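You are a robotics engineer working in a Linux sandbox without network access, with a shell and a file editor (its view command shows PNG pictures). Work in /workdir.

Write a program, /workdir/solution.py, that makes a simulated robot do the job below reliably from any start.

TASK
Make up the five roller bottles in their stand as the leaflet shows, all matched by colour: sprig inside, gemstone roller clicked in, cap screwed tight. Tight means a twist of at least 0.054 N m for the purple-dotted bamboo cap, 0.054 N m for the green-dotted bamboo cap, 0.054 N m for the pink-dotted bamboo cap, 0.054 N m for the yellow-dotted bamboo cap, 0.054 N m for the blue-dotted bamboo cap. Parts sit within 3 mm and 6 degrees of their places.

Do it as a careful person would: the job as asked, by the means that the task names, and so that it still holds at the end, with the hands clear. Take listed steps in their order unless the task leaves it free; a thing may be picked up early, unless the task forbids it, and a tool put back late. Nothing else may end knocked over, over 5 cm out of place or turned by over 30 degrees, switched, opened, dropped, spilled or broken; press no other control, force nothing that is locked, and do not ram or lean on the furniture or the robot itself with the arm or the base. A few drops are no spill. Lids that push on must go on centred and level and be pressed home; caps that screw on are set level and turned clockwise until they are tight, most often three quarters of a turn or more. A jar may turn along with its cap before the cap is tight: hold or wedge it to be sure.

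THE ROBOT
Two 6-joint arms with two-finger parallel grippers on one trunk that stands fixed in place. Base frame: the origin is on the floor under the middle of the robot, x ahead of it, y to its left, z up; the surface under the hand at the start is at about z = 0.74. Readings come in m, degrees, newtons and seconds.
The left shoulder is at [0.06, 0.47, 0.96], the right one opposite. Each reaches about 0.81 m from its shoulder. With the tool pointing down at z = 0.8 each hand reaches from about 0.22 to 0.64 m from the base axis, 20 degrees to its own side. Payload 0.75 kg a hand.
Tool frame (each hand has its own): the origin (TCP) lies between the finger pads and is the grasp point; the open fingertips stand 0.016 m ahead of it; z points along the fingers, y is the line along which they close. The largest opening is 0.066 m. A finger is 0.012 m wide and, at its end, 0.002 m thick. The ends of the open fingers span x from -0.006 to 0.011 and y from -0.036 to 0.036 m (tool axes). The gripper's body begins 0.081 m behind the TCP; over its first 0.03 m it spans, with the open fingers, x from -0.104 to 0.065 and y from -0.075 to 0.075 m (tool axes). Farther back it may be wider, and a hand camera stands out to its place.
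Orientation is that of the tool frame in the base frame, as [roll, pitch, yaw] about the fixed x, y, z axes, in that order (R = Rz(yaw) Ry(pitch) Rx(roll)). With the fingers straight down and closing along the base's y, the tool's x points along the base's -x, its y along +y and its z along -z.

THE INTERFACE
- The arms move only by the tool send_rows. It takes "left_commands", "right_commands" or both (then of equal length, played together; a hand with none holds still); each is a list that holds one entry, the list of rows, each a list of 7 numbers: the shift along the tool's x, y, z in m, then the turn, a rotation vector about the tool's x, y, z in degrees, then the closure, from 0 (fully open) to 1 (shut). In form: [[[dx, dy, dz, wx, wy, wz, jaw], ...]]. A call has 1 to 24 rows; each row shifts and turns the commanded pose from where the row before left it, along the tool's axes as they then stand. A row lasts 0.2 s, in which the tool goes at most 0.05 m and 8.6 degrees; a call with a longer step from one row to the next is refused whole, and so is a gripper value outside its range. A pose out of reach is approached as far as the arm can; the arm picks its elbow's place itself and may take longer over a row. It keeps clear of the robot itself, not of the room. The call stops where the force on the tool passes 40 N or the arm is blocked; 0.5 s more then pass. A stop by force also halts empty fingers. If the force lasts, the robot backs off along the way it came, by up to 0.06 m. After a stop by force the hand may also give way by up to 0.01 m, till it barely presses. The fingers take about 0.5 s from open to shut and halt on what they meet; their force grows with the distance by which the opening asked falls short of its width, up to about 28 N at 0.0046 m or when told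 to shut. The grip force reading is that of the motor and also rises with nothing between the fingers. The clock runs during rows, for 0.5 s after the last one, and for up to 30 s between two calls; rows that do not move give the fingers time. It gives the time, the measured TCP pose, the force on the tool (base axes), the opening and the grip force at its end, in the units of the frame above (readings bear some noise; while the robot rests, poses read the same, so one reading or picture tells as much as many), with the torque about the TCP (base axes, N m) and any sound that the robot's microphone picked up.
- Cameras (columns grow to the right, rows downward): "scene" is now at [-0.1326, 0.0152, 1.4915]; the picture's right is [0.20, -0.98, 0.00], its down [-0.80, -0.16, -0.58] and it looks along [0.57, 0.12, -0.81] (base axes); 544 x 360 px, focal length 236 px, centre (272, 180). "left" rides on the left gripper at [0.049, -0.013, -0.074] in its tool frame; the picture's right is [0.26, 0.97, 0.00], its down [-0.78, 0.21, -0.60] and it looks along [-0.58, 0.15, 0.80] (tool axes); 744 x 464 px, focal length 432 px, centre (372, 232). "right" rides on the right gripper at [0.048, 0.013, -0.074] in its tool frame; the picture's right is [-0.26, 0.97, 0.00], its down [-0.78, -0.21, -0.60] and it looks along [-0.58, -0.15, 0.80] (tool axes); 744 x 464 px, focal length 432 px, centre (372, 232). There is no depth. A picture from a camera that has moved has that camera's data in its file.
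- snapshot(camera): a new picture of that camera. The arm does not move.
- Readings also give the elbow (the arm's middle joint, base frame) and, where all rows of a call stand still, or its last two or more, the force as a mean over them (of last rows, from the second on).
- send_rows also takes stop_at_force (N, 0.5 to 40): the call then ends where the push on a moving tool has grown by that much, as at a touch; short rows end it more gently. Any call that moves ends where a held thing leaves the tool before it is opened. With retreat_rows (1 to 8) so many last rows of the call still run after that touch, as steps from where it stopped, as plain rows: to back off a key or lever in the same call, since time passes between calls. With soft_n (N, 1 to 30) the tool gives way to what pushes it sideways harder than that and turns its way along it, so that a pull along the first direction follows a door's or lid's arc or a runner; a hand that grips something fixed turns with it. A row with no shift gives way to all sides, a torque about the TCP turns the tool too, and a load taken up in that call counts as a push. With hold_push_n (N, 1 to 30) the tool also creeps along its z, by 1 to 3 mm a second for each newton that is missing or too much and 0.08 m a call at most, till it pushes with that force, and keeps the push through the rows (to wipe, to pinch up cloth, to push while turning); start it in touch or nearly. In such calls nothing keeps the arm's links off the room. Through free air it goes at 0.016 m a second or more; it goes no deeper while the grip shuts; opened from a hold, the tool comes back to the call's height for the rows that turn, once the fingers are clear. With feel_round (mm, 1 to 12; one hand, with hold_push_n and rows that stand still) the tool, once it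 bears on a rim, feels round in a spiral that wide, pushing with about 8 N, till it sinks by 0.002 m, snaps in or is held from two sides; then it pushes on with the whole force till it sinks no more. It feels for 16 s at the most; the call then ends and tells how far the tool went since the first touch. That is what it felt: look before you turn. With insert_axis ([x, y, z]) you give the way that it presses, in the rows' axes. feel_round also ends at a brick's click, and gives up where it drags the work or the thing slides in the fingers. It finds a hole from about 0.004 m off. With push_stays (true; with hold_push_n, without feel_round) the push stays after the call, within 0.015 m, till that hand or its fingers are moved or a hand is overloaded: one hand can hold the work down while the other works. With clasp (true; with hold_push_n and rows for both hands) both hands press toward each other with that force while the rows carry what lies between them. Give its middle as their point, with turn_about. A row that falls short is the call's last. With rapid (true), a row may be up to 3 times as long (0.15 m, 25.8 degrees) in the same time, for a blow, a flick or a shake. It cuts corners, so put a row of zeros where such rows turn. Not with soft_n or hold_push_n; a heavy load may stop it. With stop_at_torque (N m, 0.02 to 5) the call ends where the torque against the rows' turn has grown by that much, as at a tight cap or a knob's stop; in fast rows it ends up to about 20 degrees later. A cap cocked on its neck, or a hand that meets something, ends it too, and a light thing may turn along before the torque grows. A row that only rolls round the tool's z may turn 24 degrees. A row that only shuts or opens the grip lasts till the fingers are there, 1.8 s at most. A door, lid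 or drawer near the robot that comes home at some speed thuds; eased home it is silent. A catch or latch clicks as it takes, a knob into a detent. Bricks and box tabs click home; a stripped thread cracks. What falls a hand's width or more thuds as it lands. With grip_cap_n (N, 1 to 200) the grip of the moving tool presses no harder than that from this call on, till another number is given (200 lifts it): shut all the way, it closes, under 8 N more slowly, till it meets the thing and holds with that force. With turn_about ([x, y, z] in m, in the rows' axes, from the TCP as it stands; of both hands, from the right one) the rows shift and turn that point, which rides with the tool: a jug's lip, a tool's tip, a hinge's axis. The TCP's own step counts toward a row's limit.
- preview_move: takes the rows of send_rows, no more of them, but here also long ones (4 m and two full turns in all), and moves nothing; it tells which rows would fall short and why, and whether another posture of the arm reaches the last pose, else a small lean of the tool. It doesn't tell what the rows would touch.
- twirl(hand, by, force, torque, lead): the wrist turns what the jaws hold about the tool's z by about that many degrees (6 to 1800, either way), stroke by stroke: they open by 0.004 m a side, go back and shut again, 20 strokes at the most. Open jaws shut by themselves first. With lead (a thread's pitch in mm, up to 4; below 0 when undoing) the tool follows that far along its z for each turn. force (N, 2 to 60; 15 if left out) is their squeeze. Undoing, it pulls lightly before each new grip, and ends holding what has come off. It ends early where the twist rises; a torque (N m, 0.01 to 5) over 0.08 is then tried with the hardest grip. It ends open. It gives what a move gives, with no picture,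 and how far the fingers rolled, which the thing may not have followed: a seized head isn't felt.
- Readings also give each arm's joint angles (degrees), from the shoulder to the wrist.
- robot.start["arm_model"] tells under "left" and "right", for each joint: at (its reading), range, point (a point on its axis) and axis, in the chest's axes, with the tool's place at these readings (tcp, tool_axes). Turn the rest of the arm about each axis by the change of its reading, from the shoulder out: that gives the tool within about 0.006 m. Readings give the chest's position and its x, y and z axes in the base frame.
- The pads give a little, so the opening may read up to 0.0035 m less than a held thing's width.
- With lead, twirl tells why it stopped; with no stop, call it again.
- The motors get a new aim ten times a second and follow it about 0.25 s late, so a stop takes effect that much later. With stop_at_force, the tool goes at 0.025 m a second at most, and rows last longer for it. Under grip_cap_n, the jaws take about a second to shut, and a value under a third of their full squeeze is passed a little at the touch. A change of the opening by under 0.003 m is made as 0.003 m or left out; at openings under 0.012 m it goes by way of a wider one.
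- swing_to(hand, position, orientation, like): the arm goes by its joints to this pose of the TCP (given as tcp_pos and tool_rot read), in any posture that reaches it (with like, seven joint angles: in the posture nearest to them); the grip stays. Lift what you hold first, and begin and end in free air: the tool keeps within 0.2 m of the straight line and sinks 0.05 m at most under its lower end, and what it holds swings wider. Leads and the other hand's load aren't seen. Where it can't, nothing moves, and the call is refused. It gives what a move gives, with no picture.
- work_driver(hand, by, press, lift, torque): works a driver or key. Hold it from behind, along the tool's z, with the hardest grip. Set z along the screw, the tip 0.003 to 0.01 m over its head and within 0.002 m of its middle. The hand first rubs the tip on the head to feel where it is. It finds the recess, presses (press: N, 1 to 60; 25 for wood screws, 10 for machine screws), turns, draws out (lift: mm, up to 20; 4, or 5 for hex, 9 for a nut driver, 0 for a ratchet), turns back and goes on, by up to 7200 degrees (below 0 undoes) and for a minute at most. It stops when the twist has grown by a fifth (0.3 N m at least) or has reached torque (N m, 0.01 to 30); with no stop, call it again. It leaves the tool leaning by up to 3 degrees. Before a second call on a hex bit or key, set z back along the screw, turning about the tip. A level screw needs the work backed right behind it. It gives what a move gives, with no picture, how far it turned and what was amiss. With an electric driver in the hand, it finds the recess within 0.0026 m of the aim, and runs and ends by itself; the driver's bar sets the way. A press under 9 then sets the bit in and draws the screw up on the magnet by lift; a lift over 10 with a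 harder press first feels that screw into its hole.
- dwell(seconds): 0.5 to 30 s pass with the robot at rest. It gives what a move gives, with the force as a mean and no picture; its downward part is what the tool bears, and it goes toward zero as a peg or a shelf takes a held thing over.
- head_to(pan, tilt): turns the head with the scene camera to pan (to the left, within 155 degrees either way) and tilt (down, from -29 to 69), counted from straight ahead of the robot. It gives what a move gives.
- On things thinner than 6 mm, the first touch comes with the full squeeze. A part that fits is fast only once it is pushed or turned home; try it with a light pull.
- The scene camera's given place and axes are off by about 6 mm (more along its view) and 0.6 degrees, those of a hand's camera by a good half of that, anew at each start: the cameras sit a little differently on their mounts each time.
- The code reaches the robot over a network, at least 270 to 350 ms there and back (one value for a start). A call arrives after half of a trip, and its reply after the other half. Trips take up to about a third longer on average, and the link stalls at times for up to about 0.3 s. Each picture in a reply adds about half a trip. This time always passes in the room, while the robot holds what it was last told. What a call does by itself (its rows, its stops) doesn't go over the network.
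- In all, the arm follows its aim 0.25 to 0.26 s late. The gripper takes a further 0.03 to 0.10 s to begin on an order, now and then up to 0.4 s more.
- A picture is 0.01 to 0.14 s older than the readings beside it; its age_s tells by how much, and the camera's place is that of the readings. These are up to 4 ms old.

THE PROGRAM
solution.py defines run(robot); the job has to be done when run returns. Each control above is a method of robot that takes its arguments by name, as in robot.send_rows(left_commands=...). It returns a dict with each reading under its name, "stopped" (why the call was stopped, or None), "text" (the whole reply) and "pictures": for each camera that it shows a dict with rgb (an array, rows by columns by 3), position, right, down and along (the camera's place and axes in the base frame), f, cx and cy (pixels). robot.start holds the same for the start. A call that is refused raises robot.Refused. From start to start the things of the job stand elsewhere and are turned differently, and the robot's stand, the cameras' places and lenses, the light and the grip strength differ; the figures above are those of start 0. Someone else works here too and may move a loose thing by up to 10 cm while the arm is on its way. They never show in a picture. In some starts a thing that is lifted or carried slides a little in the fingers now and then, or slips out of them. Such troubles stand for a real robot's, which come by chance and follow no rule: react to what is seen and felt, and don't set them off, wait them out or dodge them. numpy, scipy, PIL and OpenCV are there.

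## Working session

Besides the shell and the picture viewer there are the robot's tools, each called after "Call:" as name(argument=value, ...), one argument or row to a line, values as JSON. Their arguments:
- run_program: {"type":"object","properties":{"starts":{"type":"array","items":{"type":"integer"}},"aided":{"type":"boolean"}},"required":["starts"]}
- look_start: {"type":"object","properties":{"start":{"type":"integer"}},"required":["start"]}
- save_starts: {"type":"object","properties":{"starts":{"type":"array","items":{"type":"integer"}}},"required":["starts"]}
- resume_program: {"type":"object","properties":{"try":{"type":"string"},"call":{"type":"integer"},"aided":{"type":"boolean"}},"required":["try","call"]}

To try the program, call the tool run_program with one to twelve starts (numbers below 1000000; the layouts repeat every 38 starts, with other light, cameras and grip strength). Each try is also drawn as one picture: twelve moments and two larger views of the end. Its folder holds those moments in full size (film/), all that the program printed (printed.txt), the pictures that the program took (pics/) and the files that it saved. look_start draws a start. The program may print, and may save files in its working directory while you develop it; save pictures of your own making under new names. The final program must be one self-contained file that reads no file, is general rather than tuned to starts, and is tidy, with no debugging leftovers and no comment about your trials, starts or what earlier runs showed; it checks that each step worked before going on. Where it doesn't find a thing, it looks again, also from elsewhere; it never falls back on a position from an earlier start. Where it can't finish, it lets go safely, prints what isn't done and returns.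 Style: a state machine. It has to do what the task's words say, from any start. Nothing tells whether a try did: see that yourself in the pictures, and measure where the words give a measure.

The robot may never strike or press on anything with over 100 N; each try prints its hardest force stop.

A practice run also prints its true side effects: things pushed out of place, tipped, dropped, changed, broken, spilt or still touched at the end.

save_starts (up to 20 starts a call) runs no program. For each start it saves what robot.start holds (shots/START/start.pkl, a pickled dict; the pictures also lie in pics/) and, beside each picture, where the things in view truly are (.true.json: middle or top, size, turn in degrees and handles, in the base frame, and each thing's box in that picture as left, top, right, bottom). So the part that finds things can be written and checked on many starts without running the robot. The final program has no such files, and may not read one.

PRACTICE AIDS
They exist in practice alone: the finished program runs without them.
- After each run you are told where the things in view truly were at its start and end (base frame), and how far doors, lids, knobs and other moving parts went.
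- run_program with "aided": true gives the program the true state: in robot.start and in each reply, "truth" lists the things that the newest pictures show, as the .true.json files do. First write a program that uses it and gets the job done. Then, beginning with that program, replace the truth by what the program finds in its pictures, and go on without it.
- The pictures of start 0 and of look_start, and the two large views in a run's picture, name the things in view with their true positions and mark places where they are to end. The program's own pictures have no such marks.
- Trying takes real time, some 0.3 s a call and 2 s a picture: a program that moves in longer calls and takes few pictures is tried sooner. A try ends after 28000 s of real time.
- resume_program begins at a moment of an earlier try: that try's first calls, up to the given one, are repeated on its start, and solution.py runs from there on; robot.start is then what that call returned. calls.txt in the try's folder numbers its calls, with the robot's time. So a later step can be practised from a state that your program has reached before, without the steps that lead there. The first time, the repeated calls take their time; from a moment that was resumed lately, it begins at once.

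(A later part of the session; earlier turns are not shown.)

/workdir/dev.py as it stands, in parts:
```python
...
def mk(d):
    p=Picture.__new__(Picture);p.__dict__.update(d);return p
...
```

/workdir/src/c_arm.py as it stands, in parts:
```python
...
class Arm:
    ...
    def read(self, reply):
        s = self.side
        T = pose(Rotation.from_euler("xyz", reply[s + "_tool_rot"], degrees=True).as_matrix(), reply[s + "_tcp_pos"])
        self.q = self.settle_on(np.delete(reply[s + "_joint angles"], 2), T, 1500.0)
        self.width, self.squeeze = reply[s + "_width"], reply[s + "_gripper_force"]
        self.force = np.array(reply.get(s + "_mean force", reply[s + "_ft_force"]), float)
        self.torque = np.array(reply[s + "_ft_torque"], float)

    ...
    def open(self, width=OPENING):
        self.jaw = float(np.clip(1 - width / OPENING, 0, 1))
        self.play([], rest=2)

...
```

```bash
cd /workdir && cat src/x19.py; cat t33.py; cat dev.py; cat mont.py
```

```text
SQUEEZE[BOTTLE]=200
def descend(arm,point,goal,mouth,straight,tol=0.0006):
    waits=0;tr=[]
    for _ in range(40):
        now=apply(arm.T,point);miss=(goal-now)*[1,1,0];above=now[2]-mouth
        tr.append('%s%.0f'%(mm(np.r_[(now-goal)@BB[:,:2],above]),arm.force[2]))
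        if now[2]<goal[2]+0.0008 or arm.force[2]>6.5: break
        if arm.force[2]>TOUCH and straight: arm.bear(point,3.0,rest=0);continue
        if above>0.0045: step=min(above-0.003,0.007)
        elif above>0.0012 and np.linalg.norm(miss)>tol and waits<5: step=0.0003;waits+=1
        else: step=0.0015 if above>-0.002 else 0.003
        arm.glide(miss*(0.9 if above>0.0005 else 0.0)-step*UP,step=0.004,slack=0.0005)
    log('   ',' '.join(tr))
    return now[2]
def _insert(self):
    global BB
    arm, kind, colour = self.arm, self.thing.kind, self.thing.colour
    seat = self.world.seat(kind, colour)
    goal=standing(kind, colour, seat.centre, MOUTH[kind] + 0.012)
    travel(arm, self.world.room(), arm.joints(moved(carrying(self.held, goal, self.way.put.T), 0.012 * UP), self.way.put.q), self.held)
    u=unit((seat.centre-arm.cal.shoulder)*[1,1,0]);v=np.cross(UP,u);BB=np.array([u,v,UP]).T
    def tr(tag):
        self.call('snapshot',camera=arm.side);r=true_of(BOTTLE,colour);s=D.truth.get('roller bottle stand')
        self.world.stand=pose(rot_z(s['yaw']+90),(np.array(s['centre'])-D.origin)*[1,1,0])
        log(D.n,tag,'| held err',mm((self.held.carried(arm.T).centre-r[0])@BB),'tilt',r[2],'' if r[3]==D.n else 'old','stand',mm(np.array(s['centre'])-D.origin),s['yaw']+90,'' if s['n']==D.n else 'old')
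    tr('start')
    trials=[(th,off) for off in [(0,0),(1.8,0),(0,1.8),(-1.8,0),(0,-1.8)] for th in (0,5,10)]
    for th,off in trials+[(5,(0,0))]*3:
        seat = self.world.seat(kind, colour)
        axis=unit(UP+u*np.tan(np.radians(th)));at=np.r_[seat.centre[:2],0]+(u*(off[0]-1.3*(th>0))+v*off[1])/1000
        try: T=carrying(self.held,Thing(kind,colour,at+UP*(MOUTH[kind]+0.012)+axis*0.044,axis),self.way.put.T);arm.line(T,0.006)
        except Trouble as e: log(e);continue
        z=descend(arm,self.held.foot,at+UP*(MOUTH[kind]-0.005),MOUTH[kind],th==0)
        ok=z<MOUTH[kind]-0.003
        tr('RES th %d off %s ok %d q3 %d'%(th,off,ok,arm.q[2]));trials=trials[1:]
        if ok and not trials: break
        arm.glide(axis*0.012)
    arm.line(carrying(self.held,standing(kind,colour,self.world.seat(kind,colour).centre,0.016),arm.T),0.004)
    descend(arm,self.held.foot,seat.foot,MOUTH[kind],True);tr('bottom')
    self.world.made[kind.name, colour] = seat.carried(inverse(self.world.stand))
    self.let_go(0.003, moved(arm.T, UP))
    return State.VERIFY if colour!='pink' else State.DONE
Job.insert=_insert
Job.recover=lambda self: State.DONE
from dev import *
def metas(run):
    M=pickle.load(open(f'/workdir/runs/{run}/meta.pkl','rb'));out=[]
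    for m in M:
        p=mk(m);f=glob.glob(f"/workdir/runs/{run}/pics/{m['n']:03d}_{m['side']}.png")
        p.file=f[0] if f else None;out.append(p)
    return out
def loadp(p):
    p.rgb=cv2.imread(p.file)[:,:,::-1].copy();p.hidden=hidden_by_fingers(p);return p
def crop(p,c,half=0.055,size=240):
    """upright view about point c"""
    d=unit(c-p.T[:3,3]);r=unit(np.cross(d,UP));dn=np.cross(d,r)
    a,b=np.meshgrid(np.linspace(-half,half,size)*0.6,np.linspace(-half,half,size*5//3))
    return sample(p.rgb,p.project(c+a[...,None]*r+b[...,None]*dn))[:,:,::-1].copy()
if __name__=='__main__':
  ims=[]
  for run in ('027_start1','027_start5'):
    for p in metas(run):
        if p.thing and p.thing[0]=='sprig' and p.state=='VERIFY':
            loadp(p);im=crop(p,apply(p.stand,[HOLE_X,SLOT_Y[p.thing[1]],0.055]));cv2.putText(im,'%d %s'%(p.n,p.thing[1]),(3,14),0,.5,(0,255,255));ims.append(im)
            print(run,p.n,p.thing[1],[(k,(np.array(t['centre'])-p.origin)*1000,t['tilt']) for k,t in p.truth.items() if 'sprig' in k and k.startswith(NAMES[p.thing[1]])])
  mont(ims,'v/a.png',5)
import pickle,cv2,numpy as np,glob,json,sys,os,time
for _f in ('a_kin','b_board','c_arm','d_shape','e_see','f_plan','g_move'):
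    if os.path.exists(f'/workdir/src/{_f}.py'): exec(compile(open(f'/workdir/src/{_f}.py').read(),_f,'exec'))
from mont import mont
np.set_printoptions(precision=2,suppress=True,linewidth=200)
def mk(d):
    p=Picture.__new__(Picture);p.__dict__.update(d);return p
def pics_of(path):
    s=pickle.load(open(path,'rb'));return s,[mk(d) for d in s['pics']]
def survey(n):
    d=sorted(os.path.dirname(f) for f in glob.glob(f'/workdir/runs/*_start{n}/survey.pkl'))[-1];s,ps=pics_of(d+'/survey.pkl')
    fs=[f for f in sorted(glob.glob(d+'/pics/*.png')) if '000_' not in f and 'scene' not in f]
    for p,f in zip(ps,fs): assert p.side in f;p.rgb=cv2.imread(f)[:,:,::-1].copy()
    o=np.array([*s['origin'],0.749]);s['true']={k:(np.array(t['centre'])-o,t['yaw'],t['tilt'],t['size']) for k,t in s['truth'].items()}
    return s,ps
def top(p,z=0.0,px=0.001,lo=(-0.22,-0.5),hi=(0.28,0.5)):
    a,b=np.meshgrid(np.arange(hi[0],lo[0],-px),np.arange(hi[1],lo[1],-px),indexing='ij');uv=p.project(np.stack([a,b,0*a+z],-1))
    return sample(p.rgb,uv),p.within(uv)
def ortho(p,c,half=0.03,px=0.0002):
    a,b=np.meshgrid(np.arange(half,-half,-px),np.arange(half,-half,-px),indexing='ij')
    im=sample(p.rgb,p.project(np.stack([c[0]+a,c[1]+b,0*a+c[2]],-1)))[:,:,::-1].copy()
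    n=im.shape[0]//2;cv2.drawMarker(im,(n,n),(0,0,255),cv2.MARKER_CROSS,8,1);return im
NAMES=dict(purple=('lavender','amethyst','purple'),green=('rosemary','jade','green'),pink=('heather','rose q','pink'),yellow=('goldenrod','citrine','yellow'),blue=('cornflower','lapis','blue-d'))
def true_things(s):
    out=[]
    for k,(c,yaw,tilt,size) in s['true'].items():
        col=[c_ for c_ in NAMES if k.startswith(NAMES[c_])]
        if not col: continue
        kind=BOTTLE if 'bottle' in k else SPRIG if 'sprig' in k else CAP if 'cap' in k else ROLLER
        t=Thing(kind,col[0],c,rot_z(yaw-90)@rot_y(tilt)@UP);t.yaw=yaw;t.tilt=tilt;out.append(t)
    return out
def prep(ps):
    for p in ps: p.hidden=hidden_by_fingers(p)
    return ps
def overlay(p,t,size=150,reach=0.006):
    pa=Patch(p,t,reach,0.0002,0.0014);im=pa.rgb[:,:,::-1].copy();c=pa.draw(t,t.points())
    for k in range(c.shape[2]):
        cs,_=cv2.findContours((c[...,k]>0.5).astype(np.uint8),cv2.RETR_LIST,cv2.CHAIN_APPROX_NONE)
        for q in cs:
            for u,v in q[::4,0]: im[v,u]=[(0,0,255),(0,255,0),(255,255,0)][k]
    return cv2.resize(im,None,fx=size/max(im.shape),fy=size/max(im.shape),interpolation=cv2.INTER_AREA) if size else im
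import sys,cv2,numpy as np,glob
def mont(files,out,cols=2,scale=1.0,crop=None,rot=False,label=True):
    ims=[]
    for f in files:
        i=cv2.imread(f) if isinstance(f,str) else f
        if crop: i=i[crop[1]:crop[3],crop[0]:crop[2]]
        if rot: i=i[::-1,::-1]
        i=cv2.resize(i,None,fx=scale,fy=scale,interpolation=cv2.INTER_CUBIC if scale>=1 else cv2.INTER_AREA)
        if label and isinstance(f,str): cv2.putText(i,f.split('/')[-1][:-4],(3,14),0,0.5,(0,255,255),1)
        ims.append(i)
    h=max(i.shape[0] for i in ims);w=max(i.shape[1] for i in ims)
    ims=[cv2.copyMakeBorder(i,0,h-i.shape[0],0,w-i.shape[1],0) for i in ims]
    while len(ims)%cols: ims.append(np.zeros_like(ims[0]))
    cv2.imwrite(out,np.vstack([np.hstack(ims[k:k+cols]) for k in range(0,len(ims),cols)]))
if __name__=='__main__':
    # mont.py run cols scale crop ids...
    run=sorted(glob.glob(f'runs/{sys.argv[1]}*'))[-1];cols=int(sys.argv[2]);sc=float(sys.argv[3])
    crop=None if sys.argv[4]=='-' else [int(x) for x in sys.argv[4].split(',')]
    fs=[]
    for a in sys.argv[5:]:
        fs+=sorted(glob.glob(f'{run}/pics/{a}*.png')) or sorted(glob.glob(f'{run}/{a}*.png'))
    mont(fs,'v/m.png',cols,sc,crop)
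```

View /workdir/start0/pics/000_scene.png

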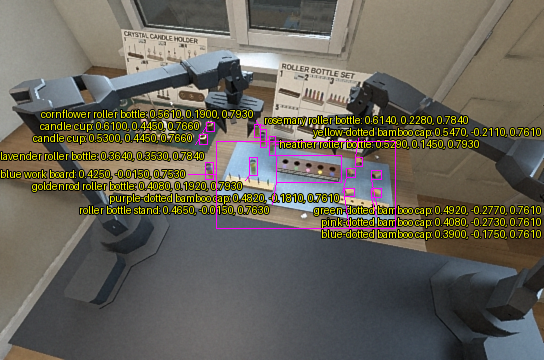

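```bash
cd /workdir && python - <<'E'
import re
s=open('t33.py').read()
s=s.replace('''    for m in M:
        p=mk(m);f=glob.glob(f"/workdir/runs/{run}/pics/{m['n']:03d}_{m['side']}.png")
        p.file=f[0] if f else None;out.append(p)
''','''    fs=sorted((f for f in glob.glob(f"/workdir/runs/{run}/pics/*.png") if not os.path.basename(f).startswith('000_')),key=lambda f:int(os.path.basename(f).split('_')[0]))
    for m in M:
        if m['i']>len(fs): break
        p=mk(m);p.file=fs[m['i']-1];assert p.side in p.file,(p.file,m['i']);out.append(p)
''')
open('t33.py','w').write(s)
E
python t33.py; ls runs/027_start1 | head -30; ls runs/027_start1/pics | wc -l; du -sh runs; df -h /workdir | tail -1
```

```text
027_start1 578 pink [('heather sprig', array([44.,  0., 41.]), 10)]
027_start1 629 green [('rosemary sprig', array([43., 49., 41.]), 10)]
027_start1 671 yellow [('goldenrod sprig', array([ 42., -45.,  41.]), 12)]
027_start1 720 purple [('lavender sprig', array([ 54., 108.,  31.]), 90)]
027_start1 761 blue [('cornflower sprig', array([ 41., -92.,  41.]), 12)]
027_start5 1125 yellow [('goldenrod sprig', array([ 44., -45.,  41.]), 8)]
027_start5 1170 pink [('heather sprig', array([66.,  3., 31.]), 90)]
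027_start5 1216 blue [('cornflower sprig', array([  27., -118.,   31.]), 90)]
027_start5 1257 green [('rosemary sprig', array([45., 46., 40.]), 14)]
calls.txt
ck_1001.pkl
ck_1084.pkl
ck_1121.pkl
ck_1127.pkl
ck_1130.pkl
ck_1135.pkl
ck_1203.pkl
ck_1208.pkl
ck_1211.pkl
ck_1216.pkl
ck_1269.pkl
ck_1390.pkl
ck_1460.pkl
ck_1583.pkl
ck_1685.pkl
ck_1797.pkl
ck_1910.pkl
ck_2023.pkl
ck_2133.pkl
ck_2248.pkl
ck_2352.pkl
ck_2390.pkl
ck_2503.pkl
ck_2629.pkl
ck_2774.pkl
ck_2878.pkl
ck_2983.pkl
ck_3090.pkl
ck_3193.pkl
882
1.4G	runs
/dev/vda        252G  3.0G   79G   4% /
```

View /workdir/v/a.png

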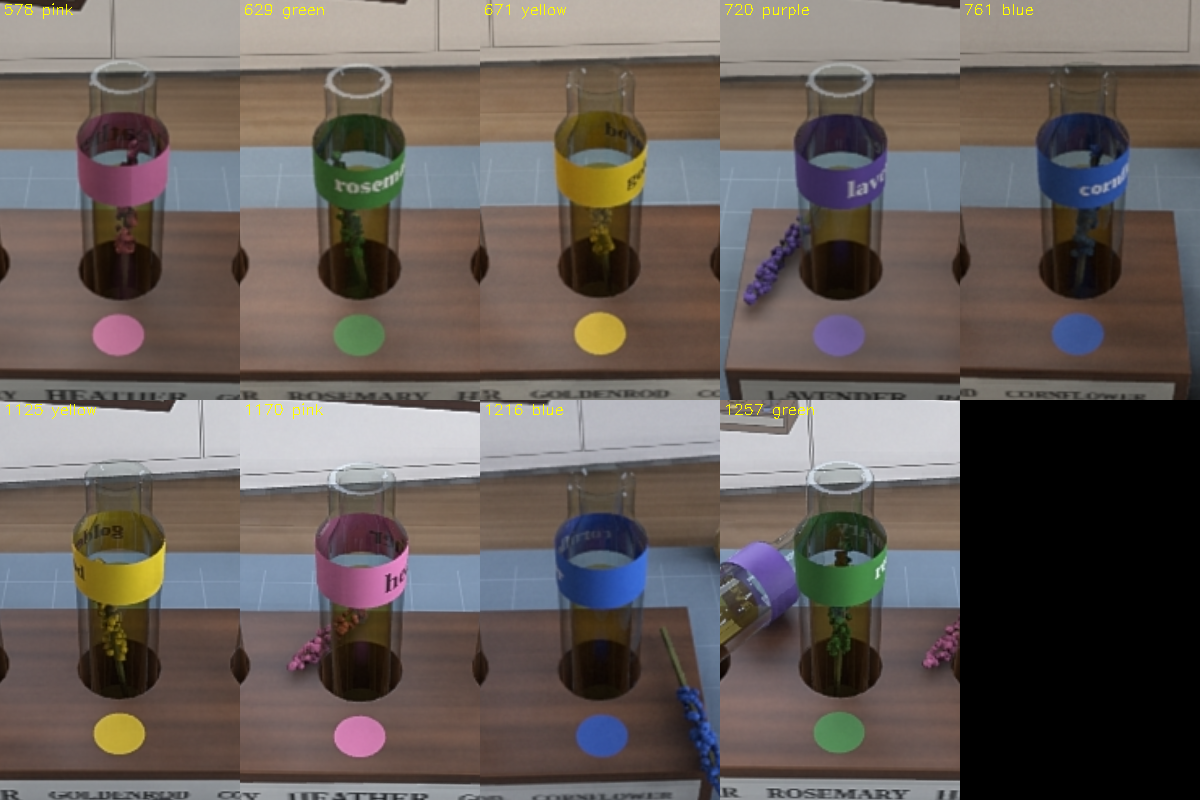

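```bash
cd /workdir && ls runs/027_start1 | grep -v ck_; grep -n "stroke\|turned\|SCREW" runs/027_start1/log.txt | head -75
```

```text
calls.txt
film
film.png
log.txt
meta.pkl
pics
printed.txt
solution.py
446:1269 SCREW green cap t=1565
447:  stroke left (26, 0, 21, array([ 59.3,  51.9,  49.8, -29. ,  82.6,  91.2]), array([ 41.7,  51.8,  49.8,  24. ,  82.5, -96.5]))
448:1291   turned 161 False [45.1 47.9 101.5] [-3.4  1.8 13.2] Mz 0.04 cap [45.0 48.0 100.0] 62 bottle -54 tilt 1 rel 244
449:1301   turned 160 False [45.5 48.7 100.7] [-3.8  3.1 14.4] Mz 0.04 cap [45.0 48.0 99.0] -98 bottle -58 tilt 1 rel 40
450:1311   turned 161 False [45.0 47.8 100.7] [-3.9  2.4 15. ] Mz 0.05 cap [45.0 47.0 98.0] 99 bottle -62 tilt 0 rel 199
451:1321   turned 160 False [44.1 48.1 101.8] [-4.5  1.5  9.5] Mz 0.10 cap [44.0 48.0 97.0] -58 bottle -160 tilt 1 rel 258
452:1334   turned 161 False [46.0 49.5 101.6] [-2.9  2.4 12.3] Mz 0.15 cap [45.0 49.0 97.0] 151 bottle 54 tilt 0 rel 263
453:1343   turned 160 False [45.9 50.0 100.4] [-1.8  1.5 12. ] Mz 0.08 cap [45.0 49.0 97.0] 2 bottle -96 tilt 0 rel 262
454:1353   turned 160 False [46.3 49.0 99.8] [-3.6  1.2 11.2] Mz 0.12 cap [45.0 48.0 97.0] -148 bottle 121 tilt 1 rel 269
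455:1366   turned 160 False [45.1 49.0 100.5] [-2.4  2.  12.9] Mz 0.14 cap [45.0 49.0 97.0] 64 bottle -27 tilt 0 rel 269
456:1376   turned 161 False [45.5 48.7 100.7] [-4.   1.5 12.9] Mz 0.12 cap [45.0 49.0 97.0] -87 bottle -178 tilt 0 rel 269
461:1390 SCREW green cap t=2026
462:  stroke left (26, 0, 21, array([ 59.3,  51.9,  49.7, -29. ,  82.6,  91.2]), array([ 41.8,  51.8,  49.7,  24. ,  82.5, -96.5]))
463:1407   turned 161 False [46.5 49.2 101.0] [-4.2  1.6 12.7] Mz 0.10 cap [46.0 49.0 97.0] 122 bottle 32 tilt 1 rel 270
464:1416   turned 160 False [45.5 50.5 98.8] [-2.7  0.7 12.9] Mz 0.11 cap [44.0 49.0 97.0] -27 bottle -118 tilt 1 rel 269
465:1429   turned 161 False [44.9 49.9 101.6] [-3.   1.  11.9] Mz 0.10 cap [44.0 49.0 97.0] -178 bottle 91 tilt 1 rel 269
467:1439   turned 148 True [47.1 49.0 101.2] [ 2.1 -2.3  5.7] Mz -0.03 cap [46.0 48.0 98.0] 43 bottle -47 tilt 1 rel 270
469:1450   turned 123 True [46.5 48.4 101.8] [1.  0.2 4. ] Mz -0.01 cap [46.0 48.0 98.0] -79 bottle -170 tilt 1 rel 269
518:1583 SCREW purple cap t=2517
519:  stroke left (14, 0, 22, array([ 51.4,  39.3,  70.5, -16.1,  67.4,  62.9]), array([  42.7,   49.7,   50.9,   10. ,   89.2, -120.6]))
520:1598   turned 168 False [48.3 95.0 101.2] [-3.8  3.5 10.1] Mz 0.07 cap [48.0 95.0 100.0] 19 bottle -15 tilt 1 rel 326
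521:1607   turned 168 False [48.6 94.5 102.0] [-2.8  2.6 12.4] Mz 0.04 cap [49.0 94.0 99.0] -146 bottle -19 tilt 1 rel 127
522:1616   turned 168 False [48.5 95.4 101.0] [-3.1  3.3  8.4] Mz 0.03 cap [48.0 95.0 98.0] 45 bottle -22 tilt 1 rel 293
523:1629   turned 168 False [49.2 94.5 101.0] [-4.   2.8  9.3] Mz 0.11 cap [49.0 94.0 97.0] -115 bottle -134 tilt 1 rel 341
524:1642   turned 168 False [49.0 95.0 102.7] [-3.2  3.1 12.8] Mz 0.10 cap [48.0 94.0 97.0] 78 bottle 58 tilt 0 rel 340
525:1652   turned 168 False [49.8 95.0 101.7] [-0.1  1.4 13. ] Mz 0.11 cap [49.0 94.0 97.0] -84 bottle -103 tilt 0 rel 341
526:1661   turned 168 False [49.3 95.3 101.1] [-3.1  2.3  9.1] Mz 0.08 cap [48.0 94.0 97.0] 108 bottle 89 tilt 0 rel 341
527:1670   turned 168 False [49.6 94.6 102.9] [-3.1  2.3 11.6] Mz 0.09 cap [49.0 94.0 97.0] -54 bottle -73 tilt 0 rel 341
532:1685 SCREW purple cap t=2903
533:  stroke left (14, 0, 22, array([ 51.3,  39.5,  70.1, -16. ,  67.5,  62.8]), array([  42.7,   50. ,   50.4,   10. ,   89.4, -120.6]))
534:1703   turned 168 False [50.0 95.0 102.0] [-3.4  2.9 10.7] Mz 0.08 cap [49.0 94.0 97.0] 138 bottle 119 tilt 0 rel 341
535:1714   turned 168 False [51.3 95.5 100.8] [-2.5  2.5 11.7] Mz 0.05 cap [50.0 95.0 97.0] -25 bottle -44 tilt 1 rel 341
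536:1724   turned 168 False [49.5 93.8 102.0] [-3.3  2.4 13.3] Mz 0.15 cap [49.0 93.0 97.0] 167 bottle 148 tilt 0 rel 341
537:1735   turned 167 False [50.8 95.6 101.6] [-3.6  2.2 11.2] Mz 0.07 cap [50.0 95.0 97.0] 5 bottle -14 tilt 0 rel 341
538:1746   turned 168 False [50.6 94.2 101.3] [-3.1  3.3 10.4] Mz 0.10 cap [49.0 93.0 97.0] -163 bottle 178 tilt 0 rel 341
539:1756   turned 167 False [51.3 95.2 101.7] [-3.3  1.5 10.1] Mz 0.11 cap [50.0 94.0 97.0] 35 bottle 16 tilt 0 rel 341
540:1769   turned 168 False [51.7 94.0 103.2] [-3.4  2.5 11.5] Mz 0.10 cap [50.0 93.0 97.0] -133 bottle -152 tilt 0 rel 341
541:1782   turned 167 False [51.3 95.4 100.2] [-2.4  1.4 11.4] Mz 0.11 cap [49.0 94.0 97.0] 66 bottle 47 tilt 0 rel 341
546:1797 SCREW purple cap t=3257
547:  stroke left (14, 0, 22, array([ 51.2,  39.7,  69.7, -16. ,  67.7,  62.8]), array([  42.6,   50.3,   49.8,   10. ,   89.7, -120.5]))
548:1817   turned 168 False [52.2 93.6 102.3] [-4.   3.3 13.6] Mz 0.11 cap [52.0 93.0 97.0] -101 bottle -121 tilt 1 rel 340
549:1829   turned 167 False [51.2 95.2 100.1] [-4.   2.  13.6] Mz 0.07 cap [50.0 94.0 97.0] 96 bottle 77 tilt 0 rel 341
550:1839   turned 168 False [51.6 93.9 102.1] [-3.8  3.6 13. ] Mz 0.11 cap [51.0 93.0 97.0] -71 bottle -90 tilt 1 rel 341
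551:1850   turned 168 False [50.6 94.7 101.7] [-3.1  2.1 11.5] Mz 0.08 cap [50.0 94.0 97.0] 126 bottle 107 tilt 0 rel 341
552:1860   turned 167 False [50.7 94.2 101.9] [-4.5  2.5 11.9] Mz 0.10 cap [52.0 94.0 97.0] -41 bottle -60 tilt 1 rel 341
553:1871   turned 167 False [51.8 95.3 101.1] [-2.3  2.3 12.1] Mz 0.06 cap [51.0 94.0 97.0] 156 bottle 137 tilt 0 rel 341
554:1882   turned 167 False [52.2 93.9 102.4] [-4.2  3.5 10.1] Mz 0.10 cap [52.0 94.0 97.0] -11 bottle -30 tilt 1 rel 341
555:1892   turned 168 False [51.8 95.0 102.5] [-2.3  2.3 11.4] Mz 0.05 cap [51.0 94.0 97.0] -175 bottle 166 tilt 0 rel 341
560:1910 SCREW purple cap t=3614
561:  stroke left (14, 0, 22, array([ 51.1,  39.9,  69.3, -16. ,  67.9,  62.7]), array([  42.4,   50.6,   49.2,   10. ,   90. , -120.4]))
563:1923   turned 112 True [51.9 93.2 101.5] [ 0.2 -0.3  4.7] Mz -0.01 cap [52.0 94.0 97.0] 74 bottle 55 tilt 1 rel 341
564:1934   turned 168 False [52.5 93.5 99.6] [-3.6  3.1 10.9] Mz 0.11 cap [53.0 93.0 97.0] -84 bottle -103 tilt 1 rel 341
566:1946   turned 102 True [52.7 91.2 103.9] [ 1.4 -0.8  4.6] Mz -0.02 cap [52.0 92.0 98.0] 174 bottle 155 tilt 2 rel 341
567:1957   turned 168 False [52.6 93.3 102.1] [-4.1  3.3 12.3] Mz 0.09 cap [52.0 93.0 97.0] 7 bottle -12 tilt 1 rel 341
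568:1967   turned 167 False [53.4 94.3 101.7] [-4.1  2.9 11.1] Mz 0.06 cap [53.0 94.0 97.0] -159 bottle -178 tilt 1 rel 341
569:1977   turned 168 False [52.7 94.3 101.7] [-3.7  1.3 12.7] Mz 0.10 cap [53.0 94.0 97.0] 37 bottle 18 tilt 1 rel 341
570:1990   turned 167 False [52.6 95.5 100.2] [-2.8  1.1 12.1] Mz 0.10 cap [52.0 95.0 97.0] -114 bottle -133 tilt 1 rel 341
571:2001   turned 167 False [53.1 93.9 102.5] [-4.2  3.4 11. ] Mz 0.11 cap [53.0 94.0 97.0] 79 bottle 60 tilt 1 rel 341
573:2009   turned 86 True [54.0 93.6 103.2] [ 0.4 -0.3  5. ] Mz -0.02 cap [54.0 93.0 98.0] -2 bottle -21 tilt 1 rel 341
578:2023 SCREW purple cap t=3991
579:  stroke left (14, 0, 22, array([ 51. ,  40.1,  69. , -16. ,  68. ,  62.7]), array([  42.4,   50.9,   48.7,   10. ,   90.2, -120.4]))
580:2037   turned 168 False [53.2 93.8 102.3] [-3.3  3.3 12.7] Mz 0.10 cap [53.0 93.0 97.0] -171 bottle 170 tilt 1 rel 341
581:2047   turned 168 False [53.8 94.3 101.6] [-3.8  2.2 11.3] Mz 0.12 cap [54.0 94.0 97.0] 23 bottle 4 tilt 1 rel 341
582:2057   turned 167 False [54.1 94.1 102.3] [-3.4  2.7 11.9] Mz 0.09 cap [53.0 93.0 97.0] -142 bottle -162 tilt 0 rel 340
584:2066   turned 165 True [54.1 93.7 102.0] [ 3.7 -2.2  6.4] Mz -0.01 cap [54.0 93.0 97.0] 53 bottle 34 tilt 1 rel 341
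585:2077   turned 168 False [53.9 93.9 102.4] [-1.9  2.7 10.2] Mz 0.03 cap [53.0 93.0 97.0] -114 bottle -133 tilt 0 rel 341
586:2090   turned 167 False [54.0 94.4 102.3] [-3.8  3.3 11.9] Mz 0.08 cap [54.0 94.0 97.0] 79 bottle 60 tilt 0 rel 341
587:2099   turned 168 False [54.3 93.8 102.4] [-2.7  2.4 12.5] Mz 0.13 cap [53.0 93.0 97.0] -85 bottle -104 tilt 0 rel 341
589:2109   turned 96 True [55.5 92.6 102.4] [ 2.7 -2.5  5.8] Mz 0.03 cap [55.0 92.0 98.0] 179 bottle 159 tilt 2 rel 340
590:2119   turned 167 False [54.3 94.2 102.1] [-2.2  2.2 11.8] Mz 0.13 cap [53.0 93.0 97.0] 10 bottle -9 tilt 1 rel 341
595:2133 SCREW purple cap t=4388
596:  stroke left (14, 0, 21, array([ 50.9,  40.4,  68.4, -16. ,  68.2,  62.6]), array([  42. ,   49.5,   51.3,   10.8,   87.3, -113.2]))
597:2151   turned 161 False [54.4 94.2 100.7] [-3.   2.   9.9] Mz 0.07 cap [54.0 94.0 97.0] -138 bottle -158 tilt 0 rel 340
598:2161   turned 160 False [55.3 94.0 100.7] [-4.   2.8 11.1] Mz 0.06 cap [55.0 94.0 97.0] 74 bottle 55 tilt 1 rel 341
599:2170   turned 160 False [55.3 93.5 101.3] [-3.1  2.7 10.6] Mz 0.11 cap [55.0 93.0 97.0] -76 bottle -95 tilt 1 rel 341
```

```bash
cd /workdir && grep -n "stand now\|bottle now\|held m\|INSERT" runs/027_start1/log.txt | head -90 | cut -c1-200; tail -3 runs/027_start1/calls.txt | cut -c1-300
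```

```text
34:79 INSERT blue bottle t=105
35:83   held m 0.64 foot moved [-0.1 2.3 0.3] turn 2.3  err [1.0 2.0 0.4] tilt 0 prior  err [0.1 1.3 0.2] tilt 0
36:  stand now [0.0 0.0 0.0] 0
55:227   held m 0.57 foot moved [8.5 11.8 -1.1] turn -6.3  err [5.6 9.4 -0.7] tilt 1 prior  err [-0.1 1.5 0.7] tilt 1
65:252 INSERT blue bottle t=306
66:256   held m 0.64 foot moved [0.4 0.8 0.3] turn 2.0  err [1.4 -0.3 -0.1] tilt 1 prior  err [0.1 0.2 -0.3] tilt 1
67:  stand now [0.0 0.0 0.0] 0
90:374 INSERT yellow bottle t=439
91:378   held m 0.56 foot moved [1.4 -1.7 -2.2] turn 0.5  err [2.1 -2.2 -2.0] tilt 1 prior  err [0.5 -0.3 0.1] tilt 1
92:  stand now [0.0 0.0 0.0] 0
108:433 INSERT pink bottle t=505
109:436   held m 0.63 foot moved [1.3 -0.9 -1.1] turn 0.3  err [1.3 -1.5 -1.4] tilt 0 prior  err [-0.2 -0.4 -0.3] tilt 0
110:  stand now [-0.4 -0.4 0.0] 1
123:464 INSERT green bottle t=540
124:467   held m 0.55 foot moved [2.2 -2.5 -0.9] turn -1.2  err [2.2 -1.8 -0.6] tilt 1 prior  err [0.6 0.1 0.3] tilt 1
125:  stand now [-0.1 -0.6 0.0] 2
138:511 INSERT purple bottle t=591
139:515   held m 0.70 foot moved [1.1 -0.4 0.1] turn -0.9  err [1.9 0.1 0.5] tilt 0 prior  err [1.3 0.0 0.4] tilt 0
140:  stand now [-0.1 0.1 0.0] 1
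154:556 INSERT pink sprig t=649
155:560   held m 0.82 foot moved [-2.3 2.9 2.9] turn 7.8  err [1.4 -0.9 3.0] tilt 0 prior  err [1.1 -0.4 0.4] tilt 0
156:  bottle now [0.0 0.0 0.0] m 0.00  err [1.5 0.5 -0.0] tilt 0
157:  stand now [0.0 0.0 0.0] 0
171:602 INSERT green sprig t=709
172:605   held m 0.59 foot moved [-1.5 -1.6 3.5] turn 6.8  err [1.7 2.9 3.2] tilt 2 prior  err [1.1 1.5 -0.1] tilt 2
173:  bottle now [0.0 0.0 0.0] m 0.00  err [1.9 0.6 -0.0] tilt 0
174:  stand now [0.0 0.0 0.0] 0
187:646 INSERT yellow sprig t=766
188:650   held m 0.64 foot moved [-1.3 1.4 2.3] turn 4.4  err [0.9 -0.1 2.3] tilt 2 prior  err [0.9 0.4 0.1] tilt 2
189:  bottle now [0.0 0.0 0.0] m 0.00  err [0.8 1.0 -0.0] tilt 0
190:  stand now [0.0 0.0 0.0] 0
204:697 INSERT purple sprig t=825
205:701   held m 0.73 foot moved [-4.2 4.4 4.5] turn 12.2  err [0.7 -0.5 4.2] tilt 3 prior  err [0.4 -0.1 0.3] tilt 3
206:  bottle now [0.0 0.0 0.0] m 0.00  err [1.3 0.9 -0.0] tilt 0
207:  stand now [-0.2 -0.5 0.0] 1
221:735 INSERT blue sprig t=883
222:739   held m 0.65 foot moved [0.9 -0.7 3.6] turn 1.8  err [0.6 0.1 3.4] tilt 3 prior  err [-1.0 1.5 -0.2] tilt 3
223:  bottle now [0.0 0.0 0.0] m 0.00  err [0.9 0.1 -0.0] tilt 0
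224:  stand now [0.0 0.0 0.0] 0
242:785   held m 0.69 foot moved [-0.3 -0.2 0.9] turn -3.3  err [0.8 0.9 0.7] tilt 94 prior  err [1.1 1.0 0.5] tilt 94
253:820   held m 0.79 foot moved [-0.3 0.0 0.9] turn -3.2  err [0.5 0.4 0.1] tilt 94 prior  err [0.8 0.3 -0.2] tilt 94
262:845 INSERT pink roller t=990
263:850   held m 0.60 foot moved [0.4 -0.1 0.2] turn -0.0  err [0.3 0.3 0.2] tilt 1 prior  err [-0.1 0.4 -0.0] tilt 1
264:  bottle now [0.0 0.0 0.0] m 0.00  err [1.4 0.0 -0.0] tilt 0
265:  stand now [0.0 0.0 0.0] 0
286:885   held m 0.69 foot moved [0.5 0.0 1.1] turn 4.7  err [0.6 0.7 0.1] tilt 93 prior  err [-0.0 0.6 -0.1] tilt 93
295:909 INSERT green roller t=1069
296:914   held m 0.65 foot moved [0.4 -0.3 -0.0] turn -0.1  err [0.5 0.3 0.4] tilt 1 prior  err [0.1 0.5 0.4] tilt 1
297:  bottle now [0.0 0.0 0.0] m 0.00  err [1.5 0.1 -0.0] tilt 0
298:  stand now [0.0 0.0 0.0] 0
319:953   held m 0.46 foot moved [0.5 -0.8 -0.5] turn -0.0  err [-0.3 0.7 -0.8] tilt 94 prior  err [-0.8 1.5 -0.3] tilt 94
328:975 INSERT purple roller t=1152
329:980   held m 0.79 foot moved [0.5 -0.1 0.1] turn -0.5  err [0.8 0.8 -0.0] tilt 1 prior  err [0.2 0.8 -0.1] tilt 1
330:  bottle now [0.0 0.0 0.0] m 0.00  err [1.3 0.3 -0.0] tilt 0
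331:  stand now [0.0 0.0 0.0] 0
351:1021 INSERT yellow roller t=1211
355:1026   held m 0.66 foot moved [0.1 0.0 0.2] turn -1.1  err [-0.0 0.0 0.2] tilt 93 prior  err [-0.1 0.0 0.2] tilt 93
365:1052 INSERT yellow roller t=1245
366:1057   held m 0.64 foot moved [0.2 0.2 0.1] turn -1.5  err [0.3 1.3 -0.4] tilt 1 (old) prior  err [-0.1 1.3 -0.6] tilt 1 (old)
367:  bottle now [0.0 0.0 0.0] m 0.00  err [1.2 -0.6 -0.0] tilt 0
368:  stand now [-0.4 0.5 0.0] 1
389:1100 INSERT blue roller t=1314
390:1104   held m 0.70 foot moved [0.4 -0.6 0.1] turn 0.4  err [-54.5 223.9 114.2] tilt 94 (old) prior  err [-54.8 224.5 114.1] tilt 94 (old)
391:  bottle now [0.0 0.0 0.0] m 0.00  err [1.0 0.8 -0.0] tilt 0
392:  stand now [0.1 0.1 0.0] 1
433:1232 INSERT green cap t=1500
434:1237   held m 0.83 foot moved [-0.3 -0.3 -0.0] turn -0.9  err [0.1 -0.1 0.7] tilt 0 prior  err [0.3 0.1 0.7] tilt 0
435:  bottle now [-2.9 1.3 0.0] m 0.11  err [1.2 -0.1 -0.0] tilt 0
436:  stand now [0.3 -0.0 0.0] 1
482:1477   held m 0.82 foot moved [-0.3 0.0 0.8] turn -2.6  err [-0.3 0.6 0.7] tilt 91 prior  err [-0.0 0.6 0.5] tilt 91
491:1507 INSERT purple cap t=2375
495:1512   held m 0.86 foot moved [-0.1 0.1 -0.2] turn 0.2  err [0.3 0.7 -0.2] tilt 90 prior  err [0.4 0.6 -0.1] tilt 90
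505:1545 INSERT purple cap t=2432
506:1550   held m 0.85 foot moved [-0.5 -0.4 -0.0] turn -1.2  err [-0.1 0.2 1.2] tilt 1 prior  err [0.1 0.4 1.2] tilt 1
507:  bottle now [-0.7 0.6 0.0] m 0.01  err [1.1 -0.3 -0.0] tilt 0
508:  stand now [0.1 0.6 0.0] 1
639:2368 INSERT yellow cap t=5064
640:2372   held m 0.35 foot moved [-0.3 0.1 0.1] turn -2.0  err [0.2 0.4 -0.4] tilt 1 prior  err [0.1 0.6 -0.5] tilt 1
641:  bottle now [1.3 2.7 0.0] m 0.19  err [1.2 0.5 -0.0] tilt 0
642:  stand now [-0.6 0.2 0.0] 1
699:2655   held m 0.67 foot moved [-0.0 0.1 -0.4] turn 1.1  err [-0.1 0.5 -1.4] tilt 90 prior  err [-0.1 0.4 -1.3] tilt 90
708:2677 INSERT blue cap t=5721
712:2681   held m 0.86 foot moved [0.0 0.1 1.2] turn -2.4  err [0.0 0.0 0.5] tilt 90 prior  err [0.0 -0.0 -0.0] tilt 90
722:2714 INSERT blue cap t=5756
726:2718   held m 0.85 foot moved [0.1 0.0 0.9] turn -1.4  err [0.5 0.6 0.3] tilt 90 prior  err [0.4 0.6 -0.2] tilt 90
736:2746 INSERT blue cap t=5787
737:2750   held m 0.87 foot moved [-0.2 0.3 0.1] turn -0.6  err [-0.3 0.2 -0.1] tilt 0 prior  err [-0.0 -0.2 -0.2] tilt 0
738:  bottle now [-0.2 0.2 0.0] m 0.41  err [0.1 -0.0 -0.0] tilt 0
739:  stand now [0.1 0.1 0.0] 2
846:3417 INSERT pink cap t=7924
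4425 8822.8 s send_rows
4426 8824.0 s send_rows
4427 8827.9 s send_rows
```

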